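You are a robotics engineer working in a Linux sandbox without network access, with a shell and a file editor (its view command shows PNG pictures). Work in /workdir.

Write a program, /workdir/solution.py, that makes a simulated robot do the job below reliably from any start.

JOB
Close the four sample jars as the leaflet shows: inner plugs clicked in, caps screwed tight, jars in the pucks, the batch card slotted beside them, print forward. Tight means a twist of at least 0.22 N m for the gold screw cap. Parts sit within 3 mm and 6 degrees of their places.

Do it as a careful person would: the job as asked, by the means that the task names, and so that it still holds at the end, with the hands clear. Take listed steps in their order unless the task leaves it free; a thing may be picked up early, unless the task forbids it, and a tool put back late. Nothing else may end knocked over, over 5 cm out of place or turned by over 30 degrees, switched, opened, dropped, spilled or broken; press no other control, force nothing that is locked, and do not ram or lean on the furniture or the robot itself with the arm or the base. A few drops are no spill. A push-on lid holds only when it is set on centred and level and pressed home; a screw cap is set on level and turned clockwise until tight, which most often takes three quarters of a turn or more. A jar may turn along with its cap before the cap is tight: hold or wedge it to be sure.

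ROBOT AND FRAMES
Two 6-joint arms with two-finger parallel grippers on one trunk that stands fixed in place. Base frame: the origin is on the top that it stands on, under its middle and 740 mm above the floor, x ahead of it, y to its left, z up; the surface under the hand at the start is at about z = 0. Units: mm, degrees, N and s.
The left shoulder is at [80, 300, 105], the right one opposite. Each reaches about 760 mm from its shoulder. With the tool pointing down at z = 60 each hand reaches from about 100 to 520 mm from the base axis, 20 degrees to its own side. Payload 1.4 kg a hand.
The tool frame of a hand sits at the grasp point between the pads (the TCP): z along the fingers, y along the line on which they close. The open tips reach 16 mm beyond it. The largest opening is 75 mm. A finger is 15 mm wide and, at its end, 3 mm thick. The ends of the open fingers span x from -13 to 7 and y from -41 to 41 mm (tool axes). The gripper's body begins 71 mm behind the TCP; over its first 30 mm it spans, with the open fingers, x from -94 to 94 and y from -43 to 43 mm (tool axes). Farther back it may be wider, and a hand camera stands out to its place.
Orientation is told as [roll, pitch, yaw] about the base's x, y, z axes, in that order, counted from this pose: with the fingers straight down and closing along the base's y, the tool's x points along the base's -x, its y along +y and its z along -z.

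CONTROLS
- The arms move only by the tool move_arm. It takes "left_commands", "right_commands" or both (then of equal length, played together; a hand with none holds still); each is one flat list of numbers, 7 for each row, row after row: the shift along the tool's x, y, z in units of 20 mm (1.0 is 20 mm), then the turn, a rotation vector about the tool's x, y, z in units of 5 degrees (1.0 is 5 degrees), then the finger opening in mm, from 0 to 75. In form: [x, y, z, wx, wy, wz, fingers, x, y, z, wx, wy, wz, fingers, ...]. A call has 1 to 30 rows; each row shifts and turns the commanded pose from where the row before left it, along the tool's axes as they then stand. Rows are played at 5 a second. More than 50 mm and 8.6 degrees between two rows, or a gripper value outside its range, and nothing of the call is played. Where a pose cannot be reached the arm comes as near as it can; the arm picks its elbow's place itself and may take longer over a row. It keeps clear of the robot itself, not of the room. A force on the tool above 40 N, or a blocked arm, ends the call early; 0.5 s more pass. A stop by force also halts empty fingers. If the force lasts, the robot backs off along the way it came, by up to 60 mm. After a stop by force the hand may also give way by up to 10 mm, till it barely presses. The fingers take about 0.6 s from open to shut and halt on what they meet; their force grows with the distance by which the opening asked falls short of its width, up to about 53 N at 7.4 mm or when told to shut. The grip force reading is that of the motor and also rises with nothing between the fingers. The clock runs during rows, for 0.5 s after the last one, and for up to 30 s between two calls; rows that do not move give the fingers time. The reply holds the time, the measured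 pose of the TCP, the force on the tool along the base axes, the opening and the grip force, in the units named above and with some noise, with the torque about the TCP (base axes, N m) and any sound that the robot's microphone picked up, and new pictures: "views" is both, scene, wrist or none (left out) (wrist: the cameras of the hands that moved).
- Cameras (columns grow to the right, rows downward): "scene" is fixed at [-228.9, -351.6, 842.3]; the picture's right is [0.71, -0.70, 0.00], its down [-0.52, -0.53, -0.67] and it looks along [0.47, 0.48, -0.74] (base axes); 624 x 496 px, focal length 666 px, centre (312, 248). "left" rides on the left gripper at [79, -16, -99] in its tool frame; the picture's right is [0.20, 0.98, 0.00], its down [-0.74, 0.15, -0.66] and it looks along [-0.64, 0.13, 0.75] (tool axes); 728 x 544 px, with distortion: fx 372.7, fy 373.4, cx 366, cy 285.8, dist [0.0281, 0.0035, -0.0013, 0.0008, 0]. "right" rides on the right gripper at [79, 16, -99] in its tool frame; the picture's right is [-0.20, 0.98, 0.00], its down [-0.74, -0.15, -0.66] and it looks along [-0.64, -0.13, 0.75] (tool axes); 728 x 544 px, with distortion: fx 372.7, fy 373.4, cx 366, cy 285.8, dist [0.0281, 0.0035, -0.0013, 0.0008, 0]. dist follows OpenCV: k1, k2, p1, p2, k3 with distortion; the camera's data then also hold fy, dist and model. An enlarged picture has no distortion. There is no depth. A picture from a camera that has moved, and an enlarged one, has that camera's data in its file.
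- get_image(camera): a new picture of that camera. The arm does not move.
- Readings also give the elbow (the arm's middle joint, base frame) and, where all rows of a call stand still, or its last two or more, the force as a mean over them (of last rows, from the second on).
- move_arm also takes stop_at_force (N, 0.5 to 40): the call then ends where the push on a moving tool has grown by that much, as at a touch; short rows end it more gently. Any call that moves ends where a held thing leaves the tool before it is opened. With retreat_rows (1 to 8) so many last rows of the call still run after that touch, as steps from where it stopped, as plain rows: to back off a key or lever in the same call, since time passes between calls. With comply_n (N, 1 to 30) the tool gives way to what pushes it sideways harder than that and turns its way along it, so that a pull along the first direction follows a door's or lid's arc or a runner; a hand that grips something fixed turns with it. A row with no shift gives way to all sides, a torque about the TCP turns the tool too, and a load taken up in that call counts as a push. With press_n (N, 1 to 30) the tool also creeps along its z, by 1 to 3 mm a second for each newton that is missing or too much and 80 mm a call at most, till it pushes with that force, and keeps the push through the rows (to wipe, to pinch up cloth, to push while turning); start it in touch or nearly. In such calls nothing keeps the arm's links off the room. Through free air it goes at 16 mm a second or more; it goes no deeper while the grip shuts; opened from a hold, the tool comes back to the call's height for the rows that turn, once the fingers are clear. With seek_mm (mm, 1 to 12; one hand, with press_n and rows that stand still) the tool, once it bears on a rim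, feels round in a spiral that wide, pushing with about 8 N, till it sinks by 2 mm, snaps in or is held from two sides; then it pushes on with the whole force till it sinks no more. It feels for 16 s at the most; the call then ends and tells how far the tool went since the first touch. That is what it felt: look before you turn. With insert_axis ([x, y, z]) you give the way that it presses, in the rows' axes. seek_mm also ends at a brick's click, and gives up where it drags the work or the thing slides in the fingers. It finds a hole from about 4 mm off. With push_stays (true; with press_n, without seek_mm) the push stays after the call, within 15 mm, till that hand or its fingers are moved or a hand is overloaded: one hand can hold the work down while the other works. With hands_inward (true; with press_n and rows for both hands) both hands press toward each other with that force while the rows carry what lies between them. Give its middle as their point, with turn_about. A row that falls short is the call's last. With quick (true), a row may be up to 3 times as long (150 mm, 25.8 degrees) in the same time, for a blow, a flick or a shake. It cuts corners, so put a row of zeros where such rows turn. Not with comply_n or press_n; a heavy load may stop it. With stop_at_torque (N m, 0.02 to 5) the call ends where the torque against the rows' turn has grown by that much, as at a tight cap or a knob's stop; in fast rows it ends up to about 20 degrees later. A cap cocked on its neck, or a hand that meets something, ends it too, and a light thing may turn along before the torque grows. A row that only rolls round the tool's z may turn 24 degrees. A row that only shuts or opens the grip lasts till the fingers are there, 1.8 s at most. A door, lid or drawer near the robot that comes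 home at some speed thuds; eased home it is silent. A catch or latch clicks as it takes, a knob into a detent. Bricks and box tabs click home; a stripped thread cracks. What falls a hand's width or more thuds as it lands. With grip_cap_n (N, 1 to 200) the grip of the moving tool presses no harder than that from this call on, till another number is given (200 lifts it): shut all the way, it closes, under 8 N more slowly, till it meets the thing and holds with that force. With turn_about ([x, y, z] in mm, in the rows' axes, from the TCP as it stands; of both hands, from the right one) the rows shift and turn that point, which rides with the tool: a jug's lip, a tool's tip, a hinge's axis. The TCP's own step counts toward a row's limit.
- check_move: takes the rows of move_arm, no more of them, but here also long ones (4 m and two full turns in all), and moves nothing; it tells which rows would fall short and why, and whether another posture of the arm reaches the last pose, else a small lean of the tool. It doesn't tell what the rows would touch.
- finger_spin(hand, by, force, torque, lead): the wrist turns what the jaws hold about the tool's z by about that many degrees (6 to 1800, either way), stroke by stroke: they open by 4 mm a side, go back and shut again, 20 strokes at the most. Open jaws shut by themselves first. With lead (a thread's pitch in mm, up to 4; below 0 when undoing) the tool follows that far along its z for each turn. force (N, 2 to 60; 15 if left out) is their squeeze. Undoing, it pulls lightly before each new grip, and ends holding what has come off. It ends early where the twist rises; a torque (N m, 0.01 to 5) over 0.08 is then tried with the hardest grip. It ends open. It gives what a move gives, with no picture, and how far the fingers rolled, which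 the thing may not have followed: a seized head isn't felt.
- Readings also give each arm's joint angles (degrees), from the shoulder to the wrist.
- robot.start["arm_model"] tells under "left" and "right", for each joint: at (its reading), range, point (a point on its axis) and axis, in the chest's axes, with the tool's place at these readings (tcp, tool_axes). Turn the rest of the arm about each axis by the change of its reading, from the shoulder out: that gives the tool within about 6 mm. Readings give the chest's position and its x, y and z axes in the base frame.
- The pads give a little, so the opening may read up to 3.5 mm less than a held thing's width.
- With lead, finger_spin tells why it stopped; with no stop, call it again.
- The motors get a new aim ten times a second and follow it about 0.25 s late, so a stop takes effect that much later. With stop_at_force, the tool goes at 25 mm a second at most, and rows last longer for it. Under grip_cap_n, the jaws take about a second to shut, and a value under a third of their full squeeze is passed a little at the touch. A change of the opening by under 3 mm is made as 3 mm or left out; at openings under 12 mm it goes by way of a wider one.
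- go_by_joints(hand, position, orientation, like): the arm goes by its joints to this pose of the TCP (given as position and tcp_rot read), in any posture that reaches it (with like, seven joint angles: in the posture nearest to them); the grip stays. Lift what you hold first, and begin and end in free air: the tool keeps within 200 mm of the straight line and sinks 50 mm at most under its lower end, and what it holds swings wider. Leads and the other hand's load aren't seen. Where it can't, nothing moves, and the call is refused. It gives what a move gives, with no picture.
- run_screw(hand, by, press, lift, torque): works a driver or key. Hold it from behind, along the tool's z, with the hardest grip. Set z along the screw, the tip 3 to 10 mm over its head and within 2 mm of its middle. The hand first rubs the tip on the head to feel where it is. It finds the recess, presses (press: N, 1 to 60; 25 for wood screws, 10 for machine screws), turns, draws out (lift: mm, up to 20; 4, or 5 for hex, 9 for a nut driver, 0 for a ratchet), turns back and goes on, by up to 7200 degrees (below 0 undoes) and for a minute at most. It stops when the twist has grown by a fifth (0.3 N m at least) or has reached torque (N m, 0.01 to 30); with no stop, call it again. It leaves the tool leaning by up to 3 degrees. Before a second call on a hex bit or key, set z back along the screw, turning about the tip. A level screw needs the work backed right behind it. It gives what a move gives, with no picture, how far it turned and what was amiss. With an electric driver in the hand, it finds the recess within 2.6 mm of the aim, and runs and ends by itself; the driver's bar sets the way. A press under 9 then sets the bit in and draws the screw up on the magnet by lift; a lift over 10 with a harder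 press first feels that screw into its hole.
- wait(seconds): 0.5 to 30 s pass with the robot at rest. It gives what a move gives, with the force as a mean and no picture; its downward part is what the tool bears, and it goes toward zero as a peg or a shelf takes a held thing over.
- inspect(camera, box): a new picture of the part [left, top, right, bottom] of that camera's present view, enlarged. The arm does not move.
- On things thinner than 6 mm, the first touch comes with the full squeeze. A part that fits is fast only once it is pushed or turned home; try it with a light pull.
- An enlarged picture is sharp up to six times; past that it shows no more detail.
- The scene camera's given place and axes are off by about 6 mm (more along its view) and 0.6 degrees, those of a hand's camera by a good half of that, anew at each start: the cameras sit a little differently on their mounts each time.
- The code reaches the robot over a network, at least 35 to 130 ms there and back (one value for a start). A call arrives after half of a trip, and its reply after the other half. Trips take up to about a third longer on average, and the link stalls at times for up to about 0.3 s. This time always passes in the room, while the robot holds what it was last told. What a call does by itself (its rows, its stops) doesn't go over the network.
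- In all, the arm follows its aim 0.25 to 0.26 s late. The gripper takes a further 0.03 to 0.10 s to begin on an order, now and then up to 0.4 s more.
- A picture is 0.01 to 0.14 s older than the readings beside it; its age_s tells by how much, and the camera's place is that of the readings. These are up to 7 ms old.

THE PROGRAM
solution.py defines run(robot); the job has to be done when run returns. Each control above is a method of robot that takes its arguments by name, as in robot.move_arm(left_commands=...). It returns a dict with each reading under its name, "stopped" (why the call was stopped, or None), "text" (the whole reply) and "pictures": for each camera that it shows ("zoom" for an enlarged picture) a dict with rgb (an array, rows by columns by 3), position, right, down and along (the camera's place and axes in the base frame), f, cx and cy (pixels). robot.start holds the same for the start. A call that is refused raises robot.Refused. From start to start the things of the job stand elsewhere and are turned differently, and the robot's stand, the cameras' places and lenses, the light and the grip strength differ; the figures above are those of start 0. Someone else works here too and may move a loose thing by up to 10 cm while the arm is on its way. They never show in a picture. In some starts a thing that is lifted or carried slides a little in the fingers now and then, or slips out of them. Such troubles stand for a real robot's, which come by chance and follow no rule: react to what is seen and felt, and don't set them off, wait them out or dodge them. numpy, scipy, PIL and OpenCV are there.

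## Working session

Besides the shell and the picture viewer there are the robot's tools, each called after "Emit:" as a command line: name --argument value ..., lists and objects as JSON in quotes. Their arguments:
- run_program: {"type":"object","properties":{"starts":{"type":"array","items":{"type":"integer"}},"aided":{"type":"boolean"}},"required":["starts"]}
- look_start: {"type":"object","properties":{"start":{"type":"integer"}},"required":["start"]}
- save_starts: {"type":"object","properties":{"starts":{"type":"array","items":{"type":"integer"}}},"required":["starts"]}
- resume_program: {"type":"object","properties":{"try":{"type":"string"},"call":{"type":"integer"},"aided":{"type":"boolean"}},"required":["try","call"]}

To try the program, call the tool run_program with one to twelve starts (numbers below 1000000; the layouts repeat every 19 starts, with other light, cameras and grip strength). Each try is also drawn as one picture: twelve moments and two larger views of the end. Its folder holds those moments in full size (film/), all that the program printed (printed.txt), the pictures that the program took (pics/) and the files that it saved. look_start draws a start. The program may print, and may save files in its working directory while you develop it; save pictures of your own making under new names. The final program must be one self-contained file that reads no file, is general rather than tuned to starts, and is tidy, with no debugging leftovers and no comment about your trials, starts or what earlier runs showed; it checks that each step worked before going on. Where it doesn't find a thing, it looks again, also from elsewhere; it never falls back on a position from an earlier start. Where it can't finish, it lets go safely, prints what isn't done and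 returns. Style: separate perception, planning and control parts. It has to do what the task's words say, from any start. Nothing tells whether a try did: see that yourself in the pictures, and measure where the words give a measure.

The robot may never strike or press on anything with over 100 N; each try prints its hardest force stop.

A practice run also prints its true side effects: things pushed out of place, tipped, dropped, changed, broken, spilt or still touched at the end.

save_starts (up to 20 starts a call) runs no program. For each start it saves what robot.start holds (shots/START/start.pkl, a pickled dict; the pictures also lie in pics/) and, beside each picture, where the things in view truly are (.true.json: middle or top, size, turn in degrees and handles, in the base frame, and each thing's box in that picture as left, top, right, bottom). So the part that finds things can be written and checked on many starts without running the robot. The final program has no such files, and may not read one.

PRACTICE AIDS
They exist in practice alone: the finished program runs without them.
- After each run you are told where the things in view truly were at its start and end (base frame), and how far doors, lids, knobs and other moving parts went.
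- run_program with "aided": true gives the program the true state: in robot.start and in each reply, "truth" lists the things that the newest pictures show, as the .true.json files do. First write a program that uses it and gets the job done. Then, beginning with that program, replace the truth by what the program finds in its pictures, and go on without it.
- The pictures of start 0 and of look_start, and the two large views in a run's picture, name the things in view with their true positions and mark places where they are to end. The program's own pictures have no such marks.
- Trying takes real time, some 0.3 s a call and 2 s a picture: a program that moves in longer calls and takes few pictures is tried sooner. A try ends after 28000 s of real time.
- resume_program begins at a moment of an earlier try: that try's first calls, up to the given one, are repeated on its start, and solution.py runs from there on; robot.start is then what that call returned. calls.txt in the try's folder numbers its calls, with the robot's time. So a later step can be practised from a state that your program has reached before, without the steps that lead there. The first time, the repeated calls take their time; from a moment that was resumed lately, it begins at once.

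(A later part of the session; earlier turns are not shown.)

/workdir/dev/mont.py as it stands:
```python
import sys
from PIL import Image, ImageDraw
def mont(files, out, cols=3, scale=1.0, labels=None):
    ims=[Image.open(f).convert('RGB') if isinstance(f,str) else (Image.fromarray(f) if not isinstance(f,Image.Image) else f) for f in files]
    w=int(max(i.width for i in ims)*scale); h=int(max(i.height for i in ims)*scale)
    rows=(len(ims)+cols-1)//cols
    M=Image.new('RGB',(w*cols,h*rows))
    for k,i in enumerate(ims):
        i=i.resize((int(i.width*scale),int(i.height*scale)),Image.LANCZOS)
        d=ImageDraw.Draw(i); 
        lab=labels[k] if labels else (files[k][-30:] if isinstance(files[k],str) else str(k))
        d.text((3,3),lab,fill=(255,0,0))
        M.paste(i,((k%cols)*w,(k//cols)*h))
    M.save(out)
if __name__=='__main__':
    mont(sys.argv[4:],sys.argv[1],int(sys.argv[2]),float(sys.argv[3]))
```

View /workdir/v/a.png

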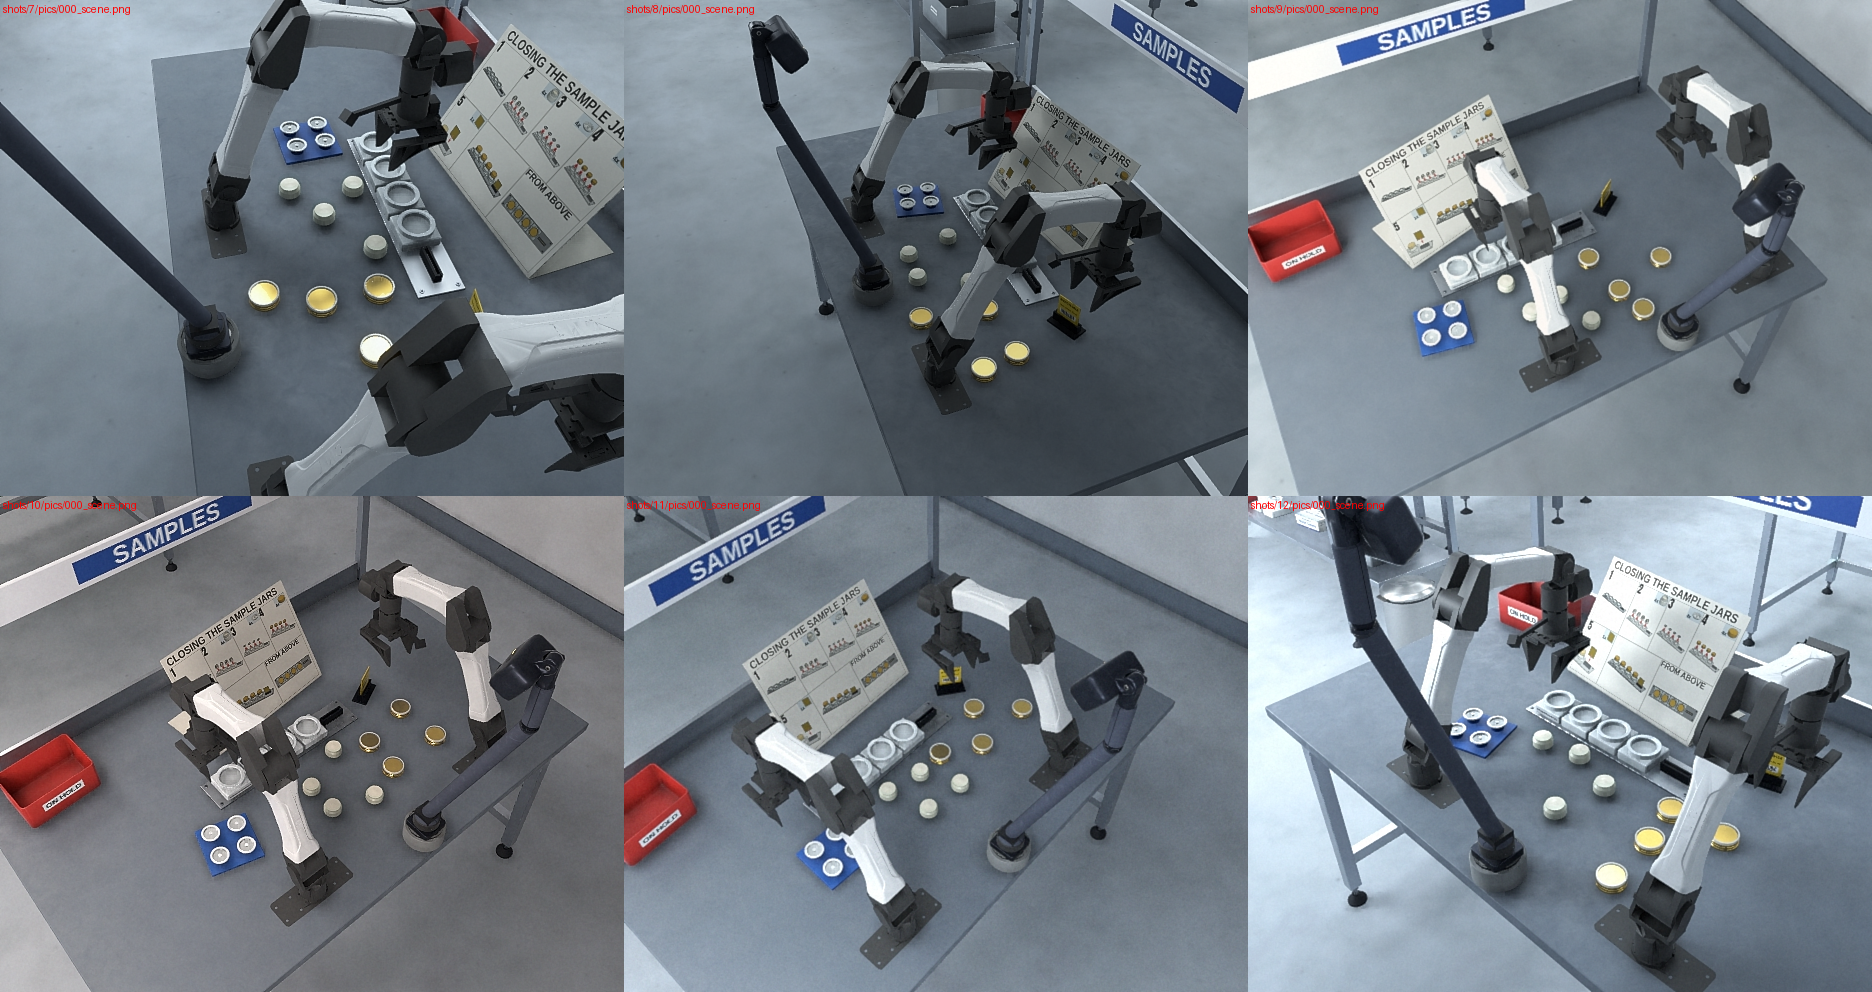

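View /workdir/v/b.png

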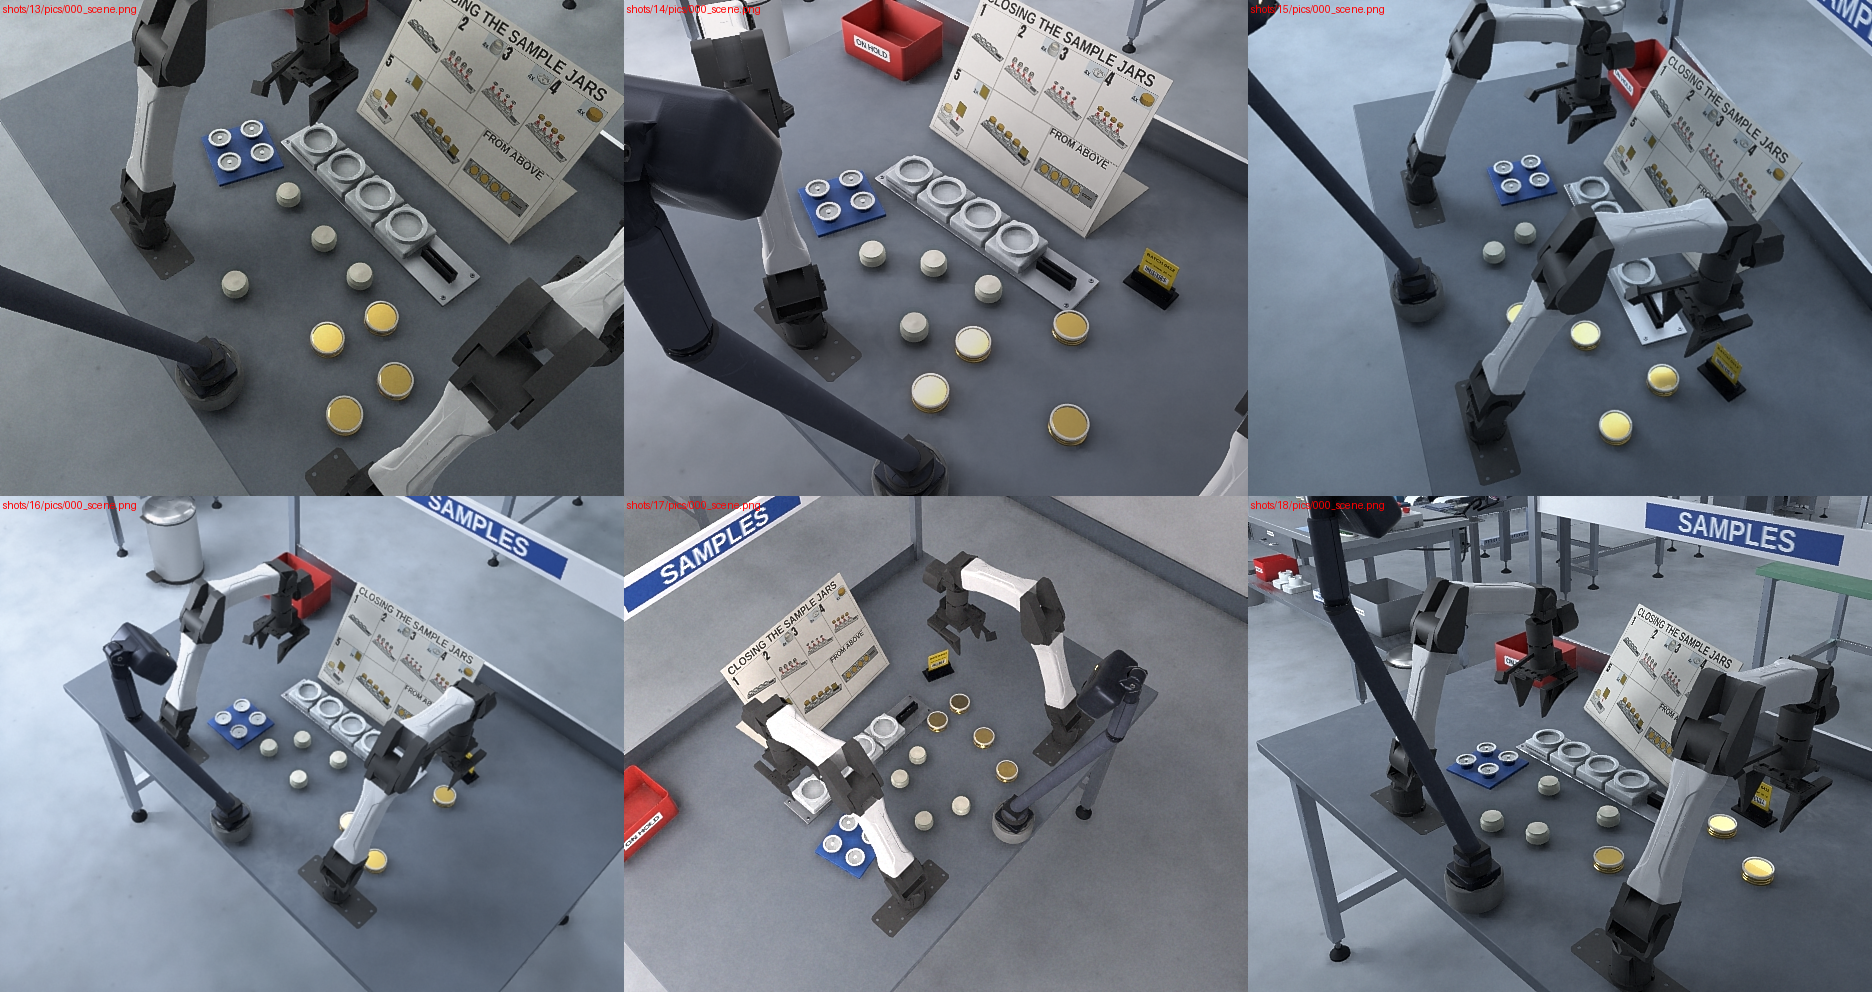

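```bash
cd /workdir; cat > solution.py <<'E'
def run(robot):
    for box in ([310,0,600,235],[310,0,460,120],[420,30,600,170],[305,60,425,170],[390,120,520,230],[245,145,365,240],[365,215,485,320],[230,230,390,350],[165,155,270,240],[490,235,570,320],[280,310,400,420]):
        r=robot.inspect(camera='scene',box=box)
        print(r['text'][-300:], r['pictures']['zoom']['rgb'].shape, {k:v for k,v in r['pictures']['zoom'].items() if k!='rgb'})
    print(r.keys()); print(r.get('truth'))
    print([a for a in dir(robot) if not a.startswith('_')])
E
```

```text
(no output)
```

Emit:
run_program --starts '[14]' --aided true

```text
start 14: the program ran to its end; ended at 1 s after 11 calls; force stops 0; side effects: none; picture: runs/002_start14/film.png
truly, at the start (base frame, mm): sample jar middle [234.0, 332.0, 21.0], turned 86.0 degrees; sample jar middle [292.0, 241.0, 21.0], turned 4.0 degrees; sample jar middle [178.0, 173.0, 21.0], turned -93.0 degrees; sample jar middle [316.0, 138.0, 21.0], turned -163.0 degrees; batch card middle [514.0, -51.0, 47.0], turned -92.0 degrees; white inner plug middle [268.0, 521.0, 24.0], turned -112.0 degrees; gold screw cap middle [222.0, 88.0, 11.0], turned -110.0 degrees; white inner plug middle [244.0, 460.0, 24.0], turned -112.0 degrees; gold screw cap middle [116.0, 77.0, 11.0], turned -99.0 degrees; white inner plug middle [329.0, 496.0, 24.0], turned -112.0 degrees; gold screw cap middle [352.0, -3.0, 11.0], turned 85.0 degrees; white inner plug middle [305.0, 435.0, 24.0], turned -112.0 degrees; gold screw cap middle [216.0, -100.0, 11.0], turned 150.0 degrees; plug board middle [286.0, 478.0, 10.0], turned -112.0 degrees; card stand middle [514.0, -51.0, 14.0], turned -92.0 degrees
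truly, at the end (base frame, mm): sample jar middle [234.0, 332.0, 21.0], turned 86.0 degrees; sample jar middle [292.0, 241.0, 21.0], turned 4.0 degrees; sample jar middle [178.0, 173.0, 21.0], turned -93.0 degrees; sample jar middle [316.0, 138.0, 21.0], turned -163.0 degrees; batch card middle [514.0, -51.0, 47.0], turned -92.0 degrees; white inner plug middle [268.0, 521.0, 24.0], turned -112.0 degrees; gold screw cap middle [222.0, 88.0, 11.0], turned -110.0 degrees; white inner plug middle [244.0, 460.0, 24.0], turned -112.0 degrees; gold screw cap middle [116.0, 77.0, 11.0], turned -99.0 degrees; white inner plug middle [329.0, 496.0, 24.0], turned -112.0 degrees; gold screw cap middle [352.0, -3.0, 11.0], turned 85.0 degrees; white inner plug middle [305.0, 435.0, 24.0], turned -112.0 degrees; gold screw cap middle [216.0, -100.0, 11.0], turned 150.0 degrees; plug board middle [286.0, 478.0, 10.0], turned -112.0 degrees; card stand middle [514.0, -51.0, 14.0], turned -92.0 degrees
51 times; it has an f, cx and cy of its own (496, 624, 3) {'position': array([-206.2, -258.6,  873.1]), 'right': array([ 0.6933, -0.7206,  0.    ]), 'down': array([-0.5434, -0.5229, -0.6567]), 'along': array([ 0.4732,  0.4553, -0.7541]), 'f': 2935.1, 'cx': 185.7, 'cy': -279.6, 'age_s': 0.102}
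dict_keys(['stopped', 'text', '4.51 times; it has an f, cx and cy of its own', 'truth', 'pictures'])
[{'name': 'sample jar', 'centre': [234.0, 332.0, 21.0], 'size': [54.0, 54.0, 41.0], 'yaw': 86.0, 'tilt': 0, 'foot_top_z': [0.0, 41.0]}, {'name': 'sample jar', 'centre': [292.0, 241.0, 21.0], 'size': [54.0, 54.0, 41.0], 'yaw': 4.0, 'tilt': 0, 'foot_top_z': [0.0, 41.0]}, {'name': 'sample jar', 'centre': [178.0, 173.0, 21.0], 'size': [54.0, 54.0, 41.0], 'yaw': -93.0, 'tilt': 0, 'foot_top_z': [0.0, 41.0]}, {'name': 'sample jar', 'centre': [316.0, 138.0, 21.0], 'size': [54.0, 54.0, 41.0], 'yaw': -163.0, 'tilt': 0, 'foot_top_z': [0.0, 41.0]}, {'name': 'batch card', 'centre': [514.0, -51.0, 47.0], 'size': [60.0, 2.0, 70.0], 'yaw': -92.0, 'tilt': 0, 'foot_top_z': [12.0, 82.0]}, {'name': 'white inner plug', 'centre': [268.0, 521.0, 24.0], 'size': [44.0, 44.0, 7.0], 'yaw': -112.0, 'tilt': 0, 'foot_top_z': [20.0, 27.0]}, {'name': 'gold screw cap', 'centre': [222.0, 88.0, 11.0], 'size': [56.0, 56.0, 21.0], 'yaw': -110.0, 'tilt': 0, 'foot_top_z': [0.0, 21.0]}, {'name': 'white inner plug', 'centre': [244.0, 460.0, 24.0], 'size': [44.0, 44.0, 7.0], 'yaw': -112.0, 'tilt': 0, 'foot_top_z': [20.0, 27.0]}, {'name': 'gold screw cap', 'centre': [116.0, 77.0, 11.0], 'size': [56.0, 56.0, 21.0], 'yaw': -99.0, 'tilt': 0, 'foot_top_z': [0.0, 21.0]}, {'name': 'white inner plug', 'centre': [329.0, 496.0, 24.0], 'size': [44.0, 44.0, 7.0], 'yaw': -112.0, 'tilt': 0, 'foot_top_z': [20.0, 27.0]}, {'name': 'gold screw cap', 'centre': [352.0, -3.0, 11.0], 'size': [56.0, 56.0, 21.0], 'yaw': 85.0, 'tilt': 0, 'foot_top_z': [0.0, 21.0]}, {'name': 'white inner plug', 'centre': [305.0, 435.0, 24.0], 'size': [44.0, 44.0, 7.0], 'yaw': -112.0, 'tilt': 0, 'foot_top_z': [20.0, 27.0]}, {'name': 'gold screw cap', 'centre':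 [216.0, -100.0, 11.0], 'size': [56.0, 56.0, 21.0], 'yaw': 150.0, 'tilt': 0, 'foot_top_z': [0.0, 21.0]}, {'name': 'plug board', 'centre': [286.0, 478.0, 10.0], 'size': [132.0, 132.0, 20.0], 'yaw': -112.0, 'tilt': 0, 'foot_top_z': [0.0, 20.0]}, {'name': 'card stand', 'centre': [514.0, -51.0, 14.0], 'size': [84.0, 44.0, 28.0], 'yaw': -92.0, 'tilt': 0, 'foot_top_z': [0.0, 28.0]}]
['Refused', 'start']
```

```bash
cd /workdir; ls runs/002_start14 runs/002_start14/pics; cat runs/002_start14/calls.txt; python3 dev/mont.py v/a.png 3 1.0 $(ls runs/002_start14/pics/*zoom*.png | head -6); python3 dev/mont.py v/b.png 3 1.0 $(ls runs/002_start14/pics/*zoom*.png | tail -5)
```

```text
runs/002_start14:
calls.txt
film
film.png
pics
printed.txt
solution.py

runs/002_start14/pics:
000_left.json
000_left.png
000_right.json
000_right.png
000_scene.json
000_scene.png
001_zoom.json
001_zoom.png
002_zoom.json
002_zoom.png
003_zoom.json
003_zoom.png
004_zoom.json
004_zoom.png
005_zoom.json
005_zoom.png
006_zoom.json
006_zoom.png
007_zoom.json
007_zoom.png
008_zoom.json
008_zoom.png
009_zoom.json
009_zoom.png
010_zoom.json
010_zoom.png
011_zoom.json
011_zoom.png
1 0.1 s inspect
2 0.1 s inspect
3 0.2 s inspect
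4 0.2 s inspect
5 0.3 s inspect
6 0.3 s inspect
7 0.4 s inspect
8 0.5 s inspect
9 0.5 s inspect
10 0.6 s inspect
11 0.6 s inspect
```

View /workdir/v/a.png

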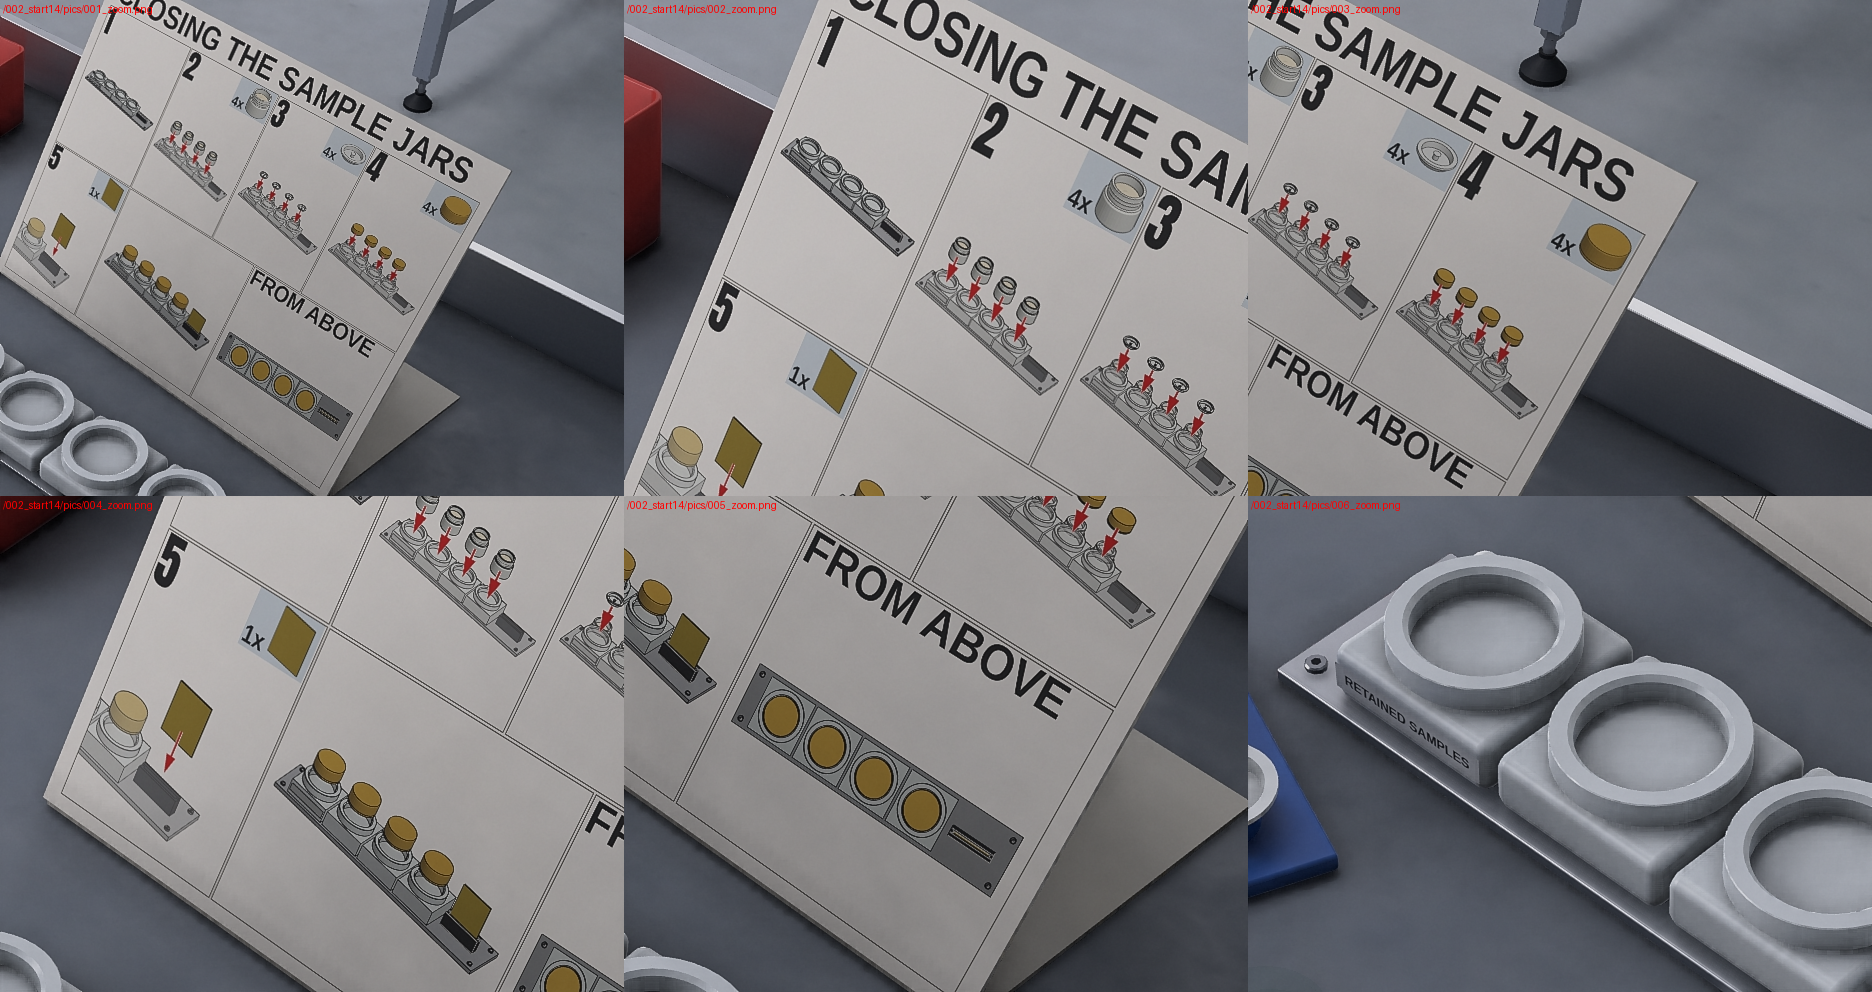

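View /workdir/v/b.png

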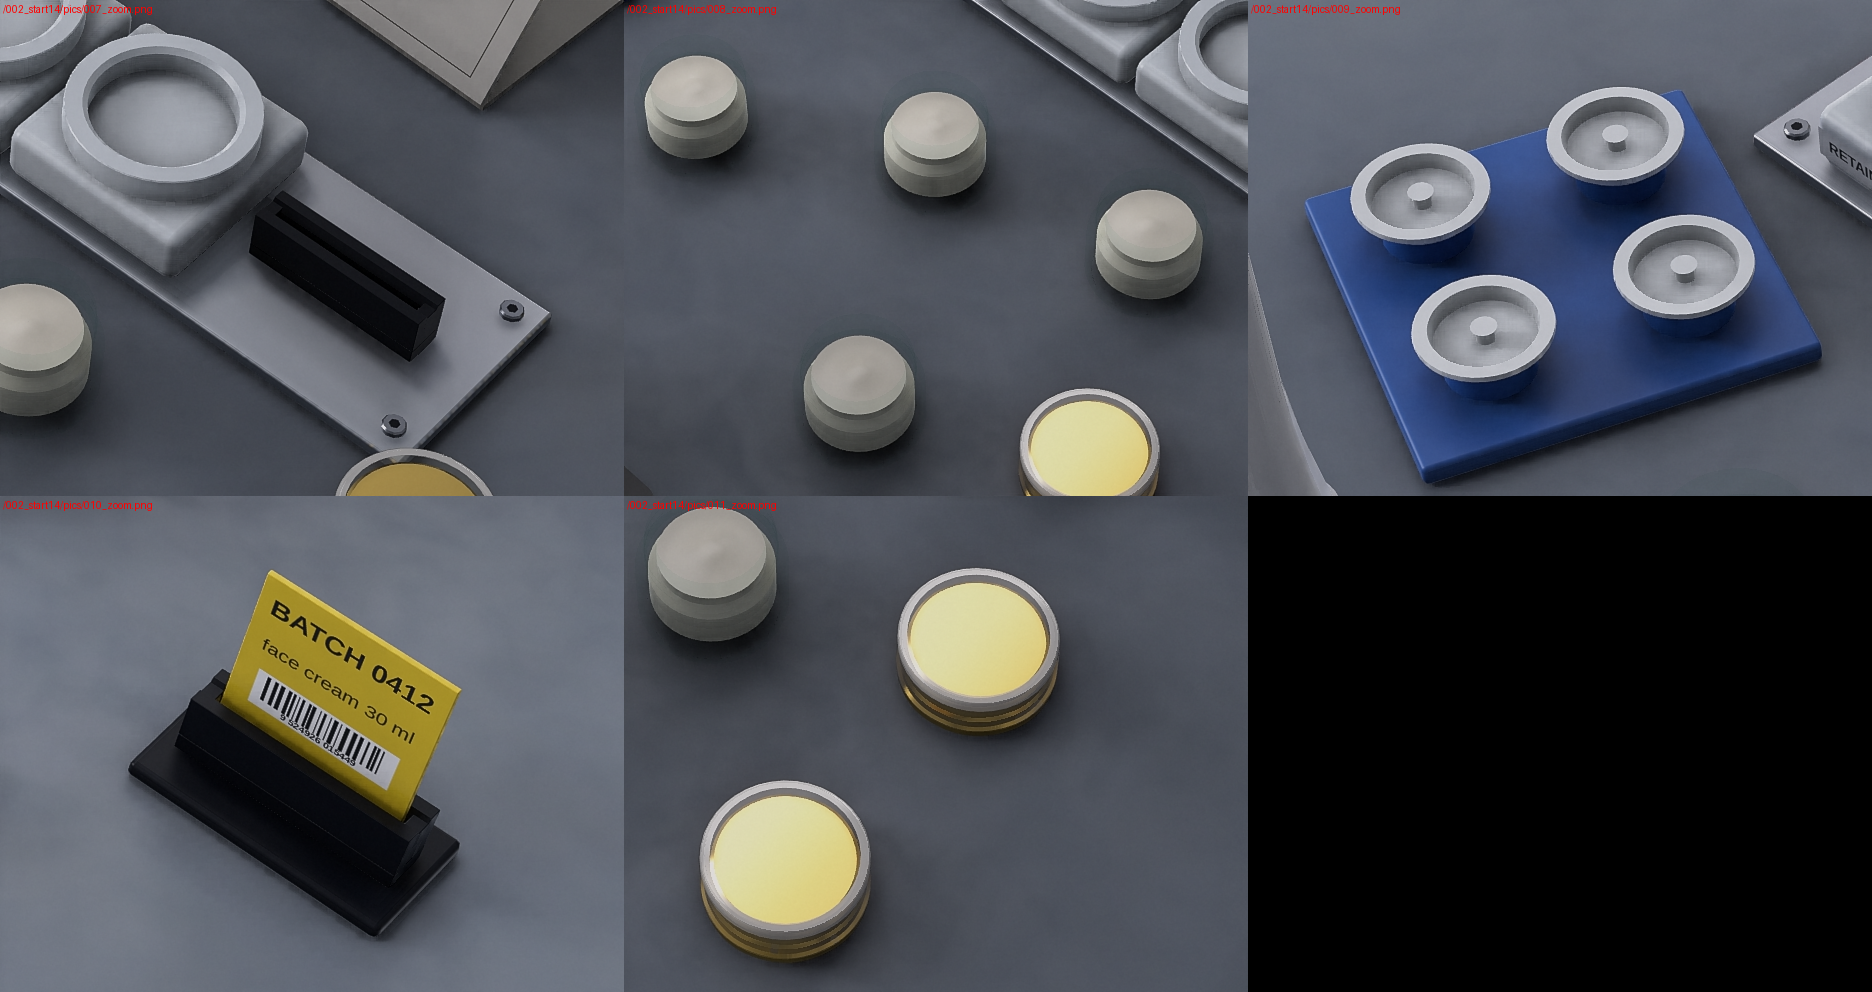

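```bash
cd /workdir; cat > dev/base.py <<'E'
import numpy as np, cv2, pickle
from scipy.spatial.transform import Rotation as Rot
DOWN=np.diag([-1.,1,-1])
def rpy2R(rpy): return Rot.from_euler('xyz',rpy,degrees=True).as_matrix()@DOWN
def R2rpy(R): return Rot.from_matrix(R@DOWN.T).as_euler('xyz',degrees=True)
def rv(R): return np.degrees(Rot.from_matrix(R).as_rotvec())
def RV(v): return Rot.from_rotvec(np.radians(v)).as_matrix()
def rows_to(p0,R0,p1,R1,w,step=30,ang=7,n=None):
    d=np.linalg.norm(p1-p0); r=rv(R0.T@R1)
    n=n or int(max(1,np.ceil(d/step),np.ceil(np.linalg.norm(r)/ang)))
    out=[];R=R0.copy()
    for i in range(n):
        out.append(list(R.T@(p1-p0)/n/20)+list(r/n/5)+[w]); R=R@RV(r/n)
    return out
class A:
    def __init__(s,robot,h,log):
        s.r=robot;s.h=h;s.last=robot.start;s.p=s.pos();s.R=s.rot();s.w=75;s.log=log
    def pos(s): return np.array(s.last[s.h+'_position'])
    def rot(s): return rpy2R(s.last[s.h+'_tcp_rot'])
    def play(s,rows,tag='',**k):
        for i in range(0,len(rows),30):
            s.last=s.r.move_arm(**{s.h+'_commands':[float(x) for r in rows[i:i+30] for x in r]},**k)
        s.note(tag)
        return s.last
    def note(s,tag):
        L=s.last;h=s.h
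        print(tag,'t',L['t'],'pos',L[h+'_position'],'rot',L[h+'_tcp_rot'],'err',np.round(s.pos()-s.p,1),np.round(rv(s.rot()@s.R.T),1),'F',L[h+'_force'],'T',L[h+'_ft_torque'],'w',L[h+'_width'],L[h+'_finger_force'],'q',L[h+'_joint angles'],L['stopped'] or '')
        s.log.append((tag,h,s.p.copy(),s.R.copy(),L))
    def go(s,p,rpy=None,tag='',step=30,n=None,hold=0,**k):
        p=np.array(p,float);R=s.R if rpy is None else rpy2R(rpy)
        rows=rows_to(s.p,s.R,p,R,s.w,step,n=n)+[[0]*6+[s.w]]*hold;s.p=p;s.R=R
        return s.play(rows,tag,**k)
E
cat > dev/e1.py <<'E'
def run(robot):
    log=[]
    L=A(robot,'left',log);R=A(robot,'right',log)
    for i in range(3): L.go(L.p,tag='still')
    print(L.last['text'])
    print(robot.check_move(left_commands=[0,0,0,0,0,0,75])['text'])
    print(robot.check_move(left_commands=[-20,0,0,0,0,0,75])['text'])
    L.go([330,250,200],[0,0,0],'a',views='wrist')
    print(L.last['text'])
    L.last=robot.wait(seconds=1);L.note('wait')
    for ax in range(3):
        for sg in (1,-1):
            for i in range(6):
                d=np.zeros(3);d[ax]=sg*1.5
                L.go(L.p+d,tag=f'step{ax}{sg}')
    L.go([330,250,120],[0,0,0],'b',views='wrist')
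    L.go([300,100,120],[0,0,0],'c',views='wrist')
    L.go([300,100,120],[0,0,-40],'d',views='wrist')
    L.go([400,100,150],[0,0,0],'e',views='wrist')
    L.go([400,200,150],[0,0,0],'f',views='both')
    L.go([260,340,100],[0,0,0],'g',views='wrist')
    pickle.dump(log,open('log.pkl','wb'))
E
cat dev/base.py dev/e1.py > solution.py
```

```text
(no output)
```

Emit:
run_program --starts '[0]'

```text
start 0: the program ran to its end; ended at 43 s after 49 calls; force stops 0; side effects: none; picture: runs/003_start0/film.png
truly, at the start (base frame, mm): sample jar middle [252.0, 96.0, 21.0], turned 75.0 degrees; sample jar middle [336.0, 122.0, 21.0], turned -65.0 degrees; sample jar middle [164.0, 10.0, 21.0], turned 106.0 degrees; sample jar middle [281.0, -8.0, 21.0], turned -142.0 degrees; batch card middle [479.0, -231.0, 47.0], turned -121.0 degrees; white inner plug middle [252.0, 378.0, 24.0], turned -96.0 degrees; gold screw cap middle [120.0, -80.0, 11.0], turned 8.0 degrees; white inner plug middle [244.0, 312.0, 24.0], turned -96.0 degrees; gold screw cap middle [196.0, -183.0, 11.0], turned -4.0 degrees; white inner plug middle [317.0, 370.0, 24.0], turned -96.0 degrees; gold screw cap middle [353.0, -156.0, 11.0], turned -110.0 degrees; white inner plug middle [310.0, 305.0, 24.0], turned -96.0 degrees; gold screw cap middle [384.0, -259.0, 11.0], turned 74.0 degrees; card stand middle [479.0, -231.0, 14.0], turned -121.0 degrees; plug board middle [281.0, 341.0, 10.0], turned -96.0 degrees; leaflet middle [628.0, 124.0, 133.0], turned -95.0 degrees
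truly, at the end (base frame, mm): sample jar middle [252.0, 96.0, 21.0], turned 75.0 degrees; sample jar middle [336.0, 122.0, 21.0], turned -65.0 degrees; sample jar middle [164.0, 10.0, 21.0], turned 106.0 degrees; sample jar middle [281.0, -8.0, 21.0], turned -142.0 degrees; batch card middle [479.0, -231.0, 47.0], turned -121.0 degrees; white inner plug middle [252.0, 378.0, 24.0], turned -96.0 degrees; gold screw cap middle [120.0, -80.0, 11.0], turned 8.0 degrees; white inner plug middle [244.0, 312.0, 24.0], turned -96.0 degrees; gold screw cap middle [196.0, -183.0, 11.0], turned -4.0 degrees; white inner plug middle [317.0, 370.0, 24.0], turned -96.0 degrees; gold screw cap middle [353.0, -156.0, 11.0], turned -110.0 degrees; white inner plug middle [310.0, 305.0, 24.0], turned -96.0 degrees; gold screw cap middle [384.0, -259.0, 11.0], turned 74.0 degrees; plug board middle [281.0, 341.0, 10.0], turned -96.0 degrees; card stand middle [479.0, -231.0, 14.0], turned -121.0 degrees; leaflet middle [628.0, 124.0, 133.0], turned -95.0 degrees
1] err [ 20.7  16.4 -38.5] [-0.2 -0.2 -0.1] F [-0.5, -1.4, -0.4] T [0.02, -0.04, 0.0] w 74.9 0.0 q [5.7, 15.0, 0.0, 77.0, 87.7, 89.9, 5.6] 
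step2-1 t 28.7 pos [350.7, 266.4, 170.0] rot [-0.2, -0.2, -0.1] err [ 20.7  16.4 -37.5] [-0.2 -0.2 -0.1] F [1.1, 0.2, 0.2] T [0.0, 0.01, 0.01] w 74.9 0.2 q [5.7, 15.0, 0.0, 77.3, 87.5, 89.9, 5.6] 
step2-1 t 29.5 pos [350.1, 266.5, 167.9] rot [-0.1, 0.0, -0.1] err [ 20.1  16.5 -38.1] [-0.1  0.  -0.1] F [2.3, -0.1, 1.3] T [0.02, 0.01, -0.02] w 74.9 0.1 q [5.7, 14.9, 0.0, 77.8, 87.2, 89.9, 5.6] 
step2-1 t 30.2 pos [350.5, 266.5, 166.8] rot [-0.1, -0.1, -0.1] err [ 20.5  16.5 -37.7] [-0.1 -0.1 -0.1] F [1.2, 0.6, 1.2] T [-0.01, 0.01, -0.03] w 74.9 0.0 q [5.7, 14.9, 0.0, 78.1, 86.9, 89.9, 5.6] 
step2-1 t 31.0 pos [350.8, 266.5, 164.5] rot [-0.1, -0.1, -0.1] err [ 20.8  16.5 -38.5] [-0.1 -0.1 -0.1] F [0.7, -1.1, 1.3] T [0.01, 0.04, 0.04] w 74.9 0.1 q [5.7, 14.9, 0.0, 78.6, 86.4, 89.9, 5.6] 
step2-1 t 31.7 pos [350.6, 266.8, 163.9] rot [-0.1, 0.0, -0.1] err [ 20.6  16.8 -37.6] [-0.1  0.  -0.1] F [1.4, -1.4, 0.6] T [-0.02, 0.03, 0.02] w 74.9 0.0 q [5.6, 14.9, 0.0, 78.8, 86.2, 89.9, 5.6] 
step2-1 t 32.5 pos [350.3, 266.8, 163.0] rot [-0.1, -0.1, -0.1] err [ 20.3  16.8 -37. ] [-0.1 -0.1 -0.1] F [0.1, -0.1, 0.1] T [0.02, 0.04, 0.03] w 74.9 0.0 q [5.6, 14.7, 0.0, 79.3, 86.0, 89.9, 5.6] 
b t 33.6 pos [352.7, 265.8, 85.2] rot [-0.2, -0.8, -0.1] err [ 22.7  15.8 -34.8] [-0.2 -0.8 -0.1] F [0.5, 0.0, 0.8] T [0.02, 0.05, 0.01] w 74.9 0.0 q [5.7, 14.3, 0.0, 97.3, 67.5, 89.9, 5.7] 
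c t 35.4 pos [319.3, 116.4, 82.8] rot [-0.6, -0.3, -0.1] err [ 19.3  16.4 -37.2] [-0.6 -0.3 -0.1] F [-2.5, 2.2, -1.3] T [-0.05, -0.01, -0.03] w 74.9 0.1 q [31.0, 18.1, 0.0, 93.0, 68.3, 89.6, 30.9] 
d t 37.2 pos [321.2, 115.7, 83.1] rot [0.0, -0.5, -39.8] err [ 21.2  15.7 -36.9] [-0.3 -0.4  0.2] F [1.3, -0.9, 0.0] T [0.0, 0.04, 0.04] w 74.9 0.0 q [35.8, 20.1, 0.0, 90.2, 69.2, 90.0, -4.1] 
e t 39.0 pos [419.4, 116.5, 115.3] rot [-0.3, -1.0, -0.2] err [ 19.4  16.5 -34.7] [-0.3 -1.  -0.2] F [-2.5, 0.5, -0.7] T [0.0, -0.04, -0.05] w 74.9 0.2 q [24.5, 40.6, 0.0, 51.5, 86.9, 90.1, 24.3] 
f t 40.6 pos [419.3, 217.2, 112.0] rot [0.2, -0.5, 0.1] err [ 19.3  17.2 -38. ] [ 0.2 -0.5  0.1] F [3.1, -1.3, 0.3] T [-0.01, 0.01, 0.01] w 74.9 0.0 q [11.7, 31.7, 0.0, 66.8, 81.0, 90.3, 11.8] 
g t 42.5 pos [280.8, 355.8, 60.7] rot [0.2, -0.5, 0.0] err [ 20.8  15.8 -39.3] [ 0.2 -0.5  0. ] F [2.4, 0.3, 1.2] T [0.04, 0.05, -0.01] w 74.9 0.1 q [-11.8, 1.2, 0.0, 118.1, 60.2, 90.1, -11.8]
```

```bash
cd /workdir; head -c 7000 runs/003_start0/printed.txt | cut -c1-260
```

```text
still t 0.8 pos [396.7, 296.7, 114.2] rot [-0.2, 1.4, -0.1] err [ 0.  -0.2  0. ] [0. 0. 0.] F [0.8, -0.2, 0.1] T [0.02, 0.03, 0.03] w 74.9 0.1 q [0.4, 25.7, 0.0, 75.7, 80.0, 89.8, 0.3] 
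still t 1.6 pos [396.7, 296.7, 114.2] rot [-0.2, 1.4, -0.1] err [ 0.  -0.2  0. ] [0. 0. 0.] F [-1.1, 0.5, 0.7] T [-0.03, 0.0, 0.01] w 74.9 0.1 q [0.4, 25.7, 0.0, 75.7, 80.0, 89.8, 0.3] 
still t 2.3 pos [396.7, 296.7, 114.2] rot [-0.2, 1.4, -0.1] err [ 0.  -0.2  0. ] [0. 0. 0.] F [-0.8, -0.3, -1.1] T [-0.01, -0.01, -0.01] w 74.9 0.0 q [0.4, 25.7, 0.0, 75.7, 80.0, 89.8, 0.3] 
t: 2.3
left_position: [396.7, 296.7, 114.2]
left_tcp_rot: [-0.2, 1.4, -0.1]
left_force: [-0.8, -0.3, -1.1]
left_mean force: [0.1, 0.0, 0.07]
left_ft_torque: [-0.01, -0.01, -0.01]
left_width: 74.9
left_finger_force: 0.0
left_joint angles: [0.4, 25.7, 0.0, 75.7, 80.0, 89.8, 0.3]
left_elbow: [194.0, 299.1, 343.0]
right_position: [397.2, -297.1, 121.2]
right_tcp_rot: [0.2, 1.8, 0.1]
right_force: [-0.3, -0.2, 0.2]
right_mean force: [-0.13, 0.03, 0.19]
right_ft_torque: [-0.01, 0.0, -0.01]
right_width: 74.9
right_finger_force: 0.0
right_joint angles: [0.4, 26.3, 0.0, 73.3, 82.2, 89.8, 0.3]
right_elbow: [196.9, -299.1, 341.7]
left joints allow a turn about the tool's z of: [120.0, -120.0]
chest position: [-0.1, -0.0, 104.8]
chest axes: [[1.0, 0.0, 0.0], [0.0, 1.0, 0.0], [0.0, 0.0, 1.0]]
every row is in reach
left hand would fall short: row 1 (row 1: joint 4 at its end (1 is at the shoulder); short by 347.0 mm and 0.0 degrees; no clear posture reaches the last pose from here)
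a t 3.5 pos [352.0, 267.0, 167.2] rot [-0.3, 0.5, -0.1] err [ 22.   17.  -32.8] [-0.3  0.5 -0.1] F [2.0, 0.3, 0.9] T [0.01, 0.02, -0.01] w 74.9 0.1 q [5.5, 15.9, 0.0, 76.9, 87.7, 89.6, 5.4] 
t: 3.5
left_position: [352.0, 267.0, 167.2]
left_tcp_rot: [-0.3, 0.5, -0.1]
left_force: [2.0, 0.3, 0.9]
left_ft_torque: [0.01, 0.02, -0.01]
left_width: 74.9
left_finger_force: 0.1
left_joint angles: [5.5, 15.9, 0.0, 76.9, 87.7, 89.6, 5.4]
left_elbow: [151.9, 291.0, 358.9]
left hand out of reach, approached as far as the arm can: row 3 (row 3: joint 4 at its end (1 is at the shoulder); short by 11.0 mm and 0.0 degrees)
right_position: [397.2, -297.1, 121.2]
right_tcp_rot: [0.2, 1.8, 0.1]
right_force: [0.2, 1.0, 0.5]
right_ft_torque: [0.01, 0.0, -0.01]
right_width: 74.9
right_finger_force: 0.0
right_joint angles: [0.4, 26.3, 0.0, 73.3, 82.2, 89.8, 0.3]
right_elbow: [196.9, -299.1, 341.7]
left joints allow a turn about the tool's z of: [130.0, -110.0]
chest position: [-0.1, -0.0, 104.8]
chest axes: [[1.0, 0.0, 0.0], [0.0, 1.0, 0.0], [0.0, 0.0, 1.0]]
wait t 5.1 pos [351.9, 266.9, 167.1] rot [-0.3, 0.5, -0.1] err [ 21.9  16.9 -32.9] [-0.3  0.5 -0.1] F [1.2, -0.1, 0.2] T [-0.01, -0.02, -0.01] w 74.9 0.1 q [5.5, 15.9, 0.0, 76.9, 87.8, 89.6, 5.4] 
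step01 t 5.9 pos [352.2, 266.7, 167.3] rot [-0.1, 0.5, -0.1] err [ 20.7  16.7 -32.7] [-0.1  0.5 -0.1] F [-1.4, -0.2, -1.0] T [-0.03, -0.02, -0.01] w 74.9 0.1 q [5.6, 15.9, 0.0, 76.7, 87.8, 89.9, 5.6] 
step01 t 6.6 pos [352.8, 265.4, 167.8] rot [-0.1, 0.3, -0.1] err [ 19.8  15.4 -32.2] [-0.1  0.3 -0.1] F [-0.8, 0.6, -1.2] T [0.01, -0.03, -0.02] w 74.9 0.1 q [5.8, 15.9, 0.0, 76.6, 87.7, 89.9, 5.7] 
step01 t 7.4 pos [355.3, 265.6, 168.8] rot [-0.2, 0.0, 0.0] err [ 20.8  15.6 -31.2] [-0.2  0.   0. ] F [3.3, 0.4, 2.3] T [0.03, 0.04, 0.0] w 74.9 0.0 q [5.7, 16.2, 0.0, 76.0, 87.8, 89.8, 5.7] 
step01 t 8.1 pos [355.8, 265.3, 169.3] rot [-0.1, 0.0, 0.0] err [ 19.8  15.3 -30.7] [-0.1  0.   0. ] F [-2.2, 0.3, -1.4] T [-0.03, 0.01, -0.04] w 74.9 0.0 q [5.7, 16.4, 0.0, 75.6, 88.0, 89.9, 5.7] 
step01 t 8.9 pos [357.9, 265.6, 168.7] rot [-0.1, 0.1, 0.0] err [ 20.4  15.6 -31.3] [-0.1  0.1  0. ] F [-1.9, 0.4, -1.4] T [0.0, -0.03, -0.01] w 74.9 0.1 q [5.7, 16.9, 0.0, 75.1, 88.1, 89.9, 5.7] 
step01 t 9.6 pos [358.7, 265.8, 168.1] rot [-0.1, 0.1, 0.0] err [ 19.7  15.8 -31.9] [-0.1  0.1  0. ] F [-1.6, -0.5, -0.3] T [0.01, 0.03, 0.0] w 74.9 0.2 q [5.6, 17.1, 0.0, 75.0, 88.0, 89.9, 5.7] 
step0-1 t 10.4 pos [358.7, 265.7, 167.7] rot [-0.1, 0.2, 0.0] err [ 21.2  15.7 -32.3] [-0.1  0.2  0. ] F [0.1, 0.2, 0.6] T [0.01, 0.01, 0.05] w 74.9 0.1 q [5.7, 17.2, 0.0, 75.0, 88.0, 89.9, 5.7] 
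step0-1 t 11.2 pos [357.4, 265.7, 167.2] rot [-0.1, 0.4, 0.0] err [ 21.4  15.7 -32.8] [-0.1  0.4  0. ] F [2.2, 0.2, 0.5] T [0.02, 0.01, 0.02] w 74.9 0.0 q [5.7, 17.0, 0.0, 75.3, 88.0, 89.9, 5.7] 
step0-1 t 11.9 pos [356.4, 265.7, 167.4] rot [-0.1, 0.4, 0.0] err [ 21.9  15.7 -32.6] [-0.1  0.4  0. ] F [1.7, -0.2, 1.4] T [0.02, -0.02, -0.02] w 74.9 0.0 q [5.7, 16.8, 0.0, 75.6, 88.0, 89.9, 5.7] 
step0-1 t 12.7 pos [354.5, 266.4, 167.8] rot [-0.1, 0.4, 0.0] err [ 21.5  16.4 -32.2] [-0.1  0.4  0. ] F [1.9, -0.5, 1.4] T [0.01, 0.03, 0.0] w 74.9 0.0 q [5.6, 16.4, 0.0, 76.0, 88.0, 89.9, 5.6] 
step0-1 t 13.4 pos [353.3, 266.3, 168.0] rot [-0.1, 0.4, 0.0] err [ 21.8  16.3 -32. ] [-0.1  0.4  0. ] F [1.1, -0.1, 0.8] T [-0.01, -0.03, -0.01] w 74.9 0.1 q [5.7, 16.1, 0.0, 76.4, 87.9, 89.9, 5.6] 
step0-1 t 14.2 pos [351.3, 267.0, 168.8] rot [-0.1, 0.4, 0.1] err [ 21.3  17.  -31.2] [-0.1  0.4  0.1] F [4.7, 1.0, 2.7] T [0.01, -0.03, 0.02] w 74.9 0.0 q [5.5, 15.7, 0.0, 76.8, 88.0, 89.9, 5.6] 
step11 t 14.9 pos [351.5, 267.1, 168.6] rot [-0.1, 0.4, -0.1] err [ 21.5  15.6 -31.4] [-0.1  0.4 -0.1] F [1.2, -0.2, -0.5] T [-0.01, 0.01, 0.0] w 74.9 0.1 q [5.5, 15.7, 0.0, 76.8, 87.9, 89.9, 5.5] 
step11 t 15.7 pos [351.1, 268.6, 168.7] rot [-0.1, 0.4, -0.1] err [ 21.1  15.6 -31.3] [-0.1  0.4 -0.1] F [0.8, -1.1, 0.4] T [0.03, -0.02, -0.01] w 74.9 0.0 q [5.3, 15.6, 0.0, 76.9, 87.9, 89.9, 5.3] 
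step11 t 16.4 pos [351.6, 270.3, 168.9] rot [-0.1, 0.3, 0.0] err [ 21.6  15.8 -31.1] [-0.1  0.3  0. ] F [3.8, -0.1, 1.3] T [0.02, 0.03, 0.01] w 74.9 0.1 q [5.0, 15.6, 0.0, 76.9, 87.9, 89.9, 5.0] 
step11 t 17.2 pos [351.6, 270.6, 168.2] rot [-0.1, 0.4, -0.1] err [ 21.6  14.6 -31.8] [-0.1  0.4 -0.1] F [1.4, 0.2, 1.0] T [0.02, 0.0, 0.0] w 74.9 0.2 q [5.0, 15.6, 0.0, 77.0, 87.7, 89.9, 4.9] 
step11 t 17.9 pos [351.2, 272.3, 168.3] rot [-0.1, 0.4, -0.1] err [ 21.2  14.8 -31.7] [-0.1  0.4 -0.1] F [0.6, -0.3, 0.1] T [-0.01, 0.0, 0.02] w 74.9 0.0 q [4.6, 15.5, 0.0, 77.1, 87.8, 89.9, 4.6] 
step11 t 18.7 pos [351.4, 273.5, 168.1] rot [-0.1, 0.4, -0.1] err [ 21.4  14.5 -31.9] [-0.1  0.4 -0.1] F [1.5, -0.6, 0.4] T [0.02, 0.0, 0.01] w 74.9 0.1 q [4.5, 15.5, 0.0, 77.1, 87.8, 89.9, 4.4] 
step1-1 t 19.4 pos [351.2, 272.7, 168.1] rot [-0.1, 0.4, -0.2] err [ 21.2  15.2 -31.9] [-0.1  0.4 -0.2] F [-0.1, -0.6, 0.2] T [0.0, -0.03, -0.02] w 74.9 0.1 q [4.6, 15.5, 0.0, 77.1, 87.8, 89.9, 4.4] 
step1-1 t 20.2 pos [351.3, 272.3, 168.2] rot [-0.1, 0.4, -0.2] err [ 21.3  16.3 -31.8] [-0.1  0.4 -0.2] F [0.0, -0.2, -0.4] T [0.01, 0.0, 0.03] w 74.9 0.1 q [4.7, 15.5, 0.0, 77.1, 87.8, 89.9, 4.5] 
step1-1 t 21.0 pos [351.3, 270.9, 168.3] rot [-0.1, 0.4, -0.1] err [ 21.3  16.4 -31.7] [-0.1  0.4 -0.1] F [0.8, 0.7, 0.0] T [0.0, -0.03, -0.03] w 74.9 0.1 q [4.9, 15.5, 0.0, 77.1, 87.8, 89.9, 4.8] 
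step1-1 t 21.7 pos [351.1, 269.5, 168.6] rot [-0.1, 0.3, -0.1] e
```

```bash
cd /workdir; ls runs/003_start0/pics runs/003_start0; python3 dev/mont.py v/a.png 3 0.85 $(ls runs/003_start0/pics/0[0-9][0-9]_left.png | tail -6)
```

```text
runs/003_start0:
calls.txt
film
film.png
log.pkl
pics
printed.txt
solution.py

runs/003_start0/pics:
000_left.json
000_left.png
000_right.json
000_right.png
000_scene.json
000_scene.png
006_left.json
006_left.png
050_left.json
050_left.png
051_left.json
051_left.png
052_left.json
052_left.png
054_left.json
054_left.png
055_left.json
055_left.png
055_scene.json
055_scene.png
056_left.json
056_left.png
```

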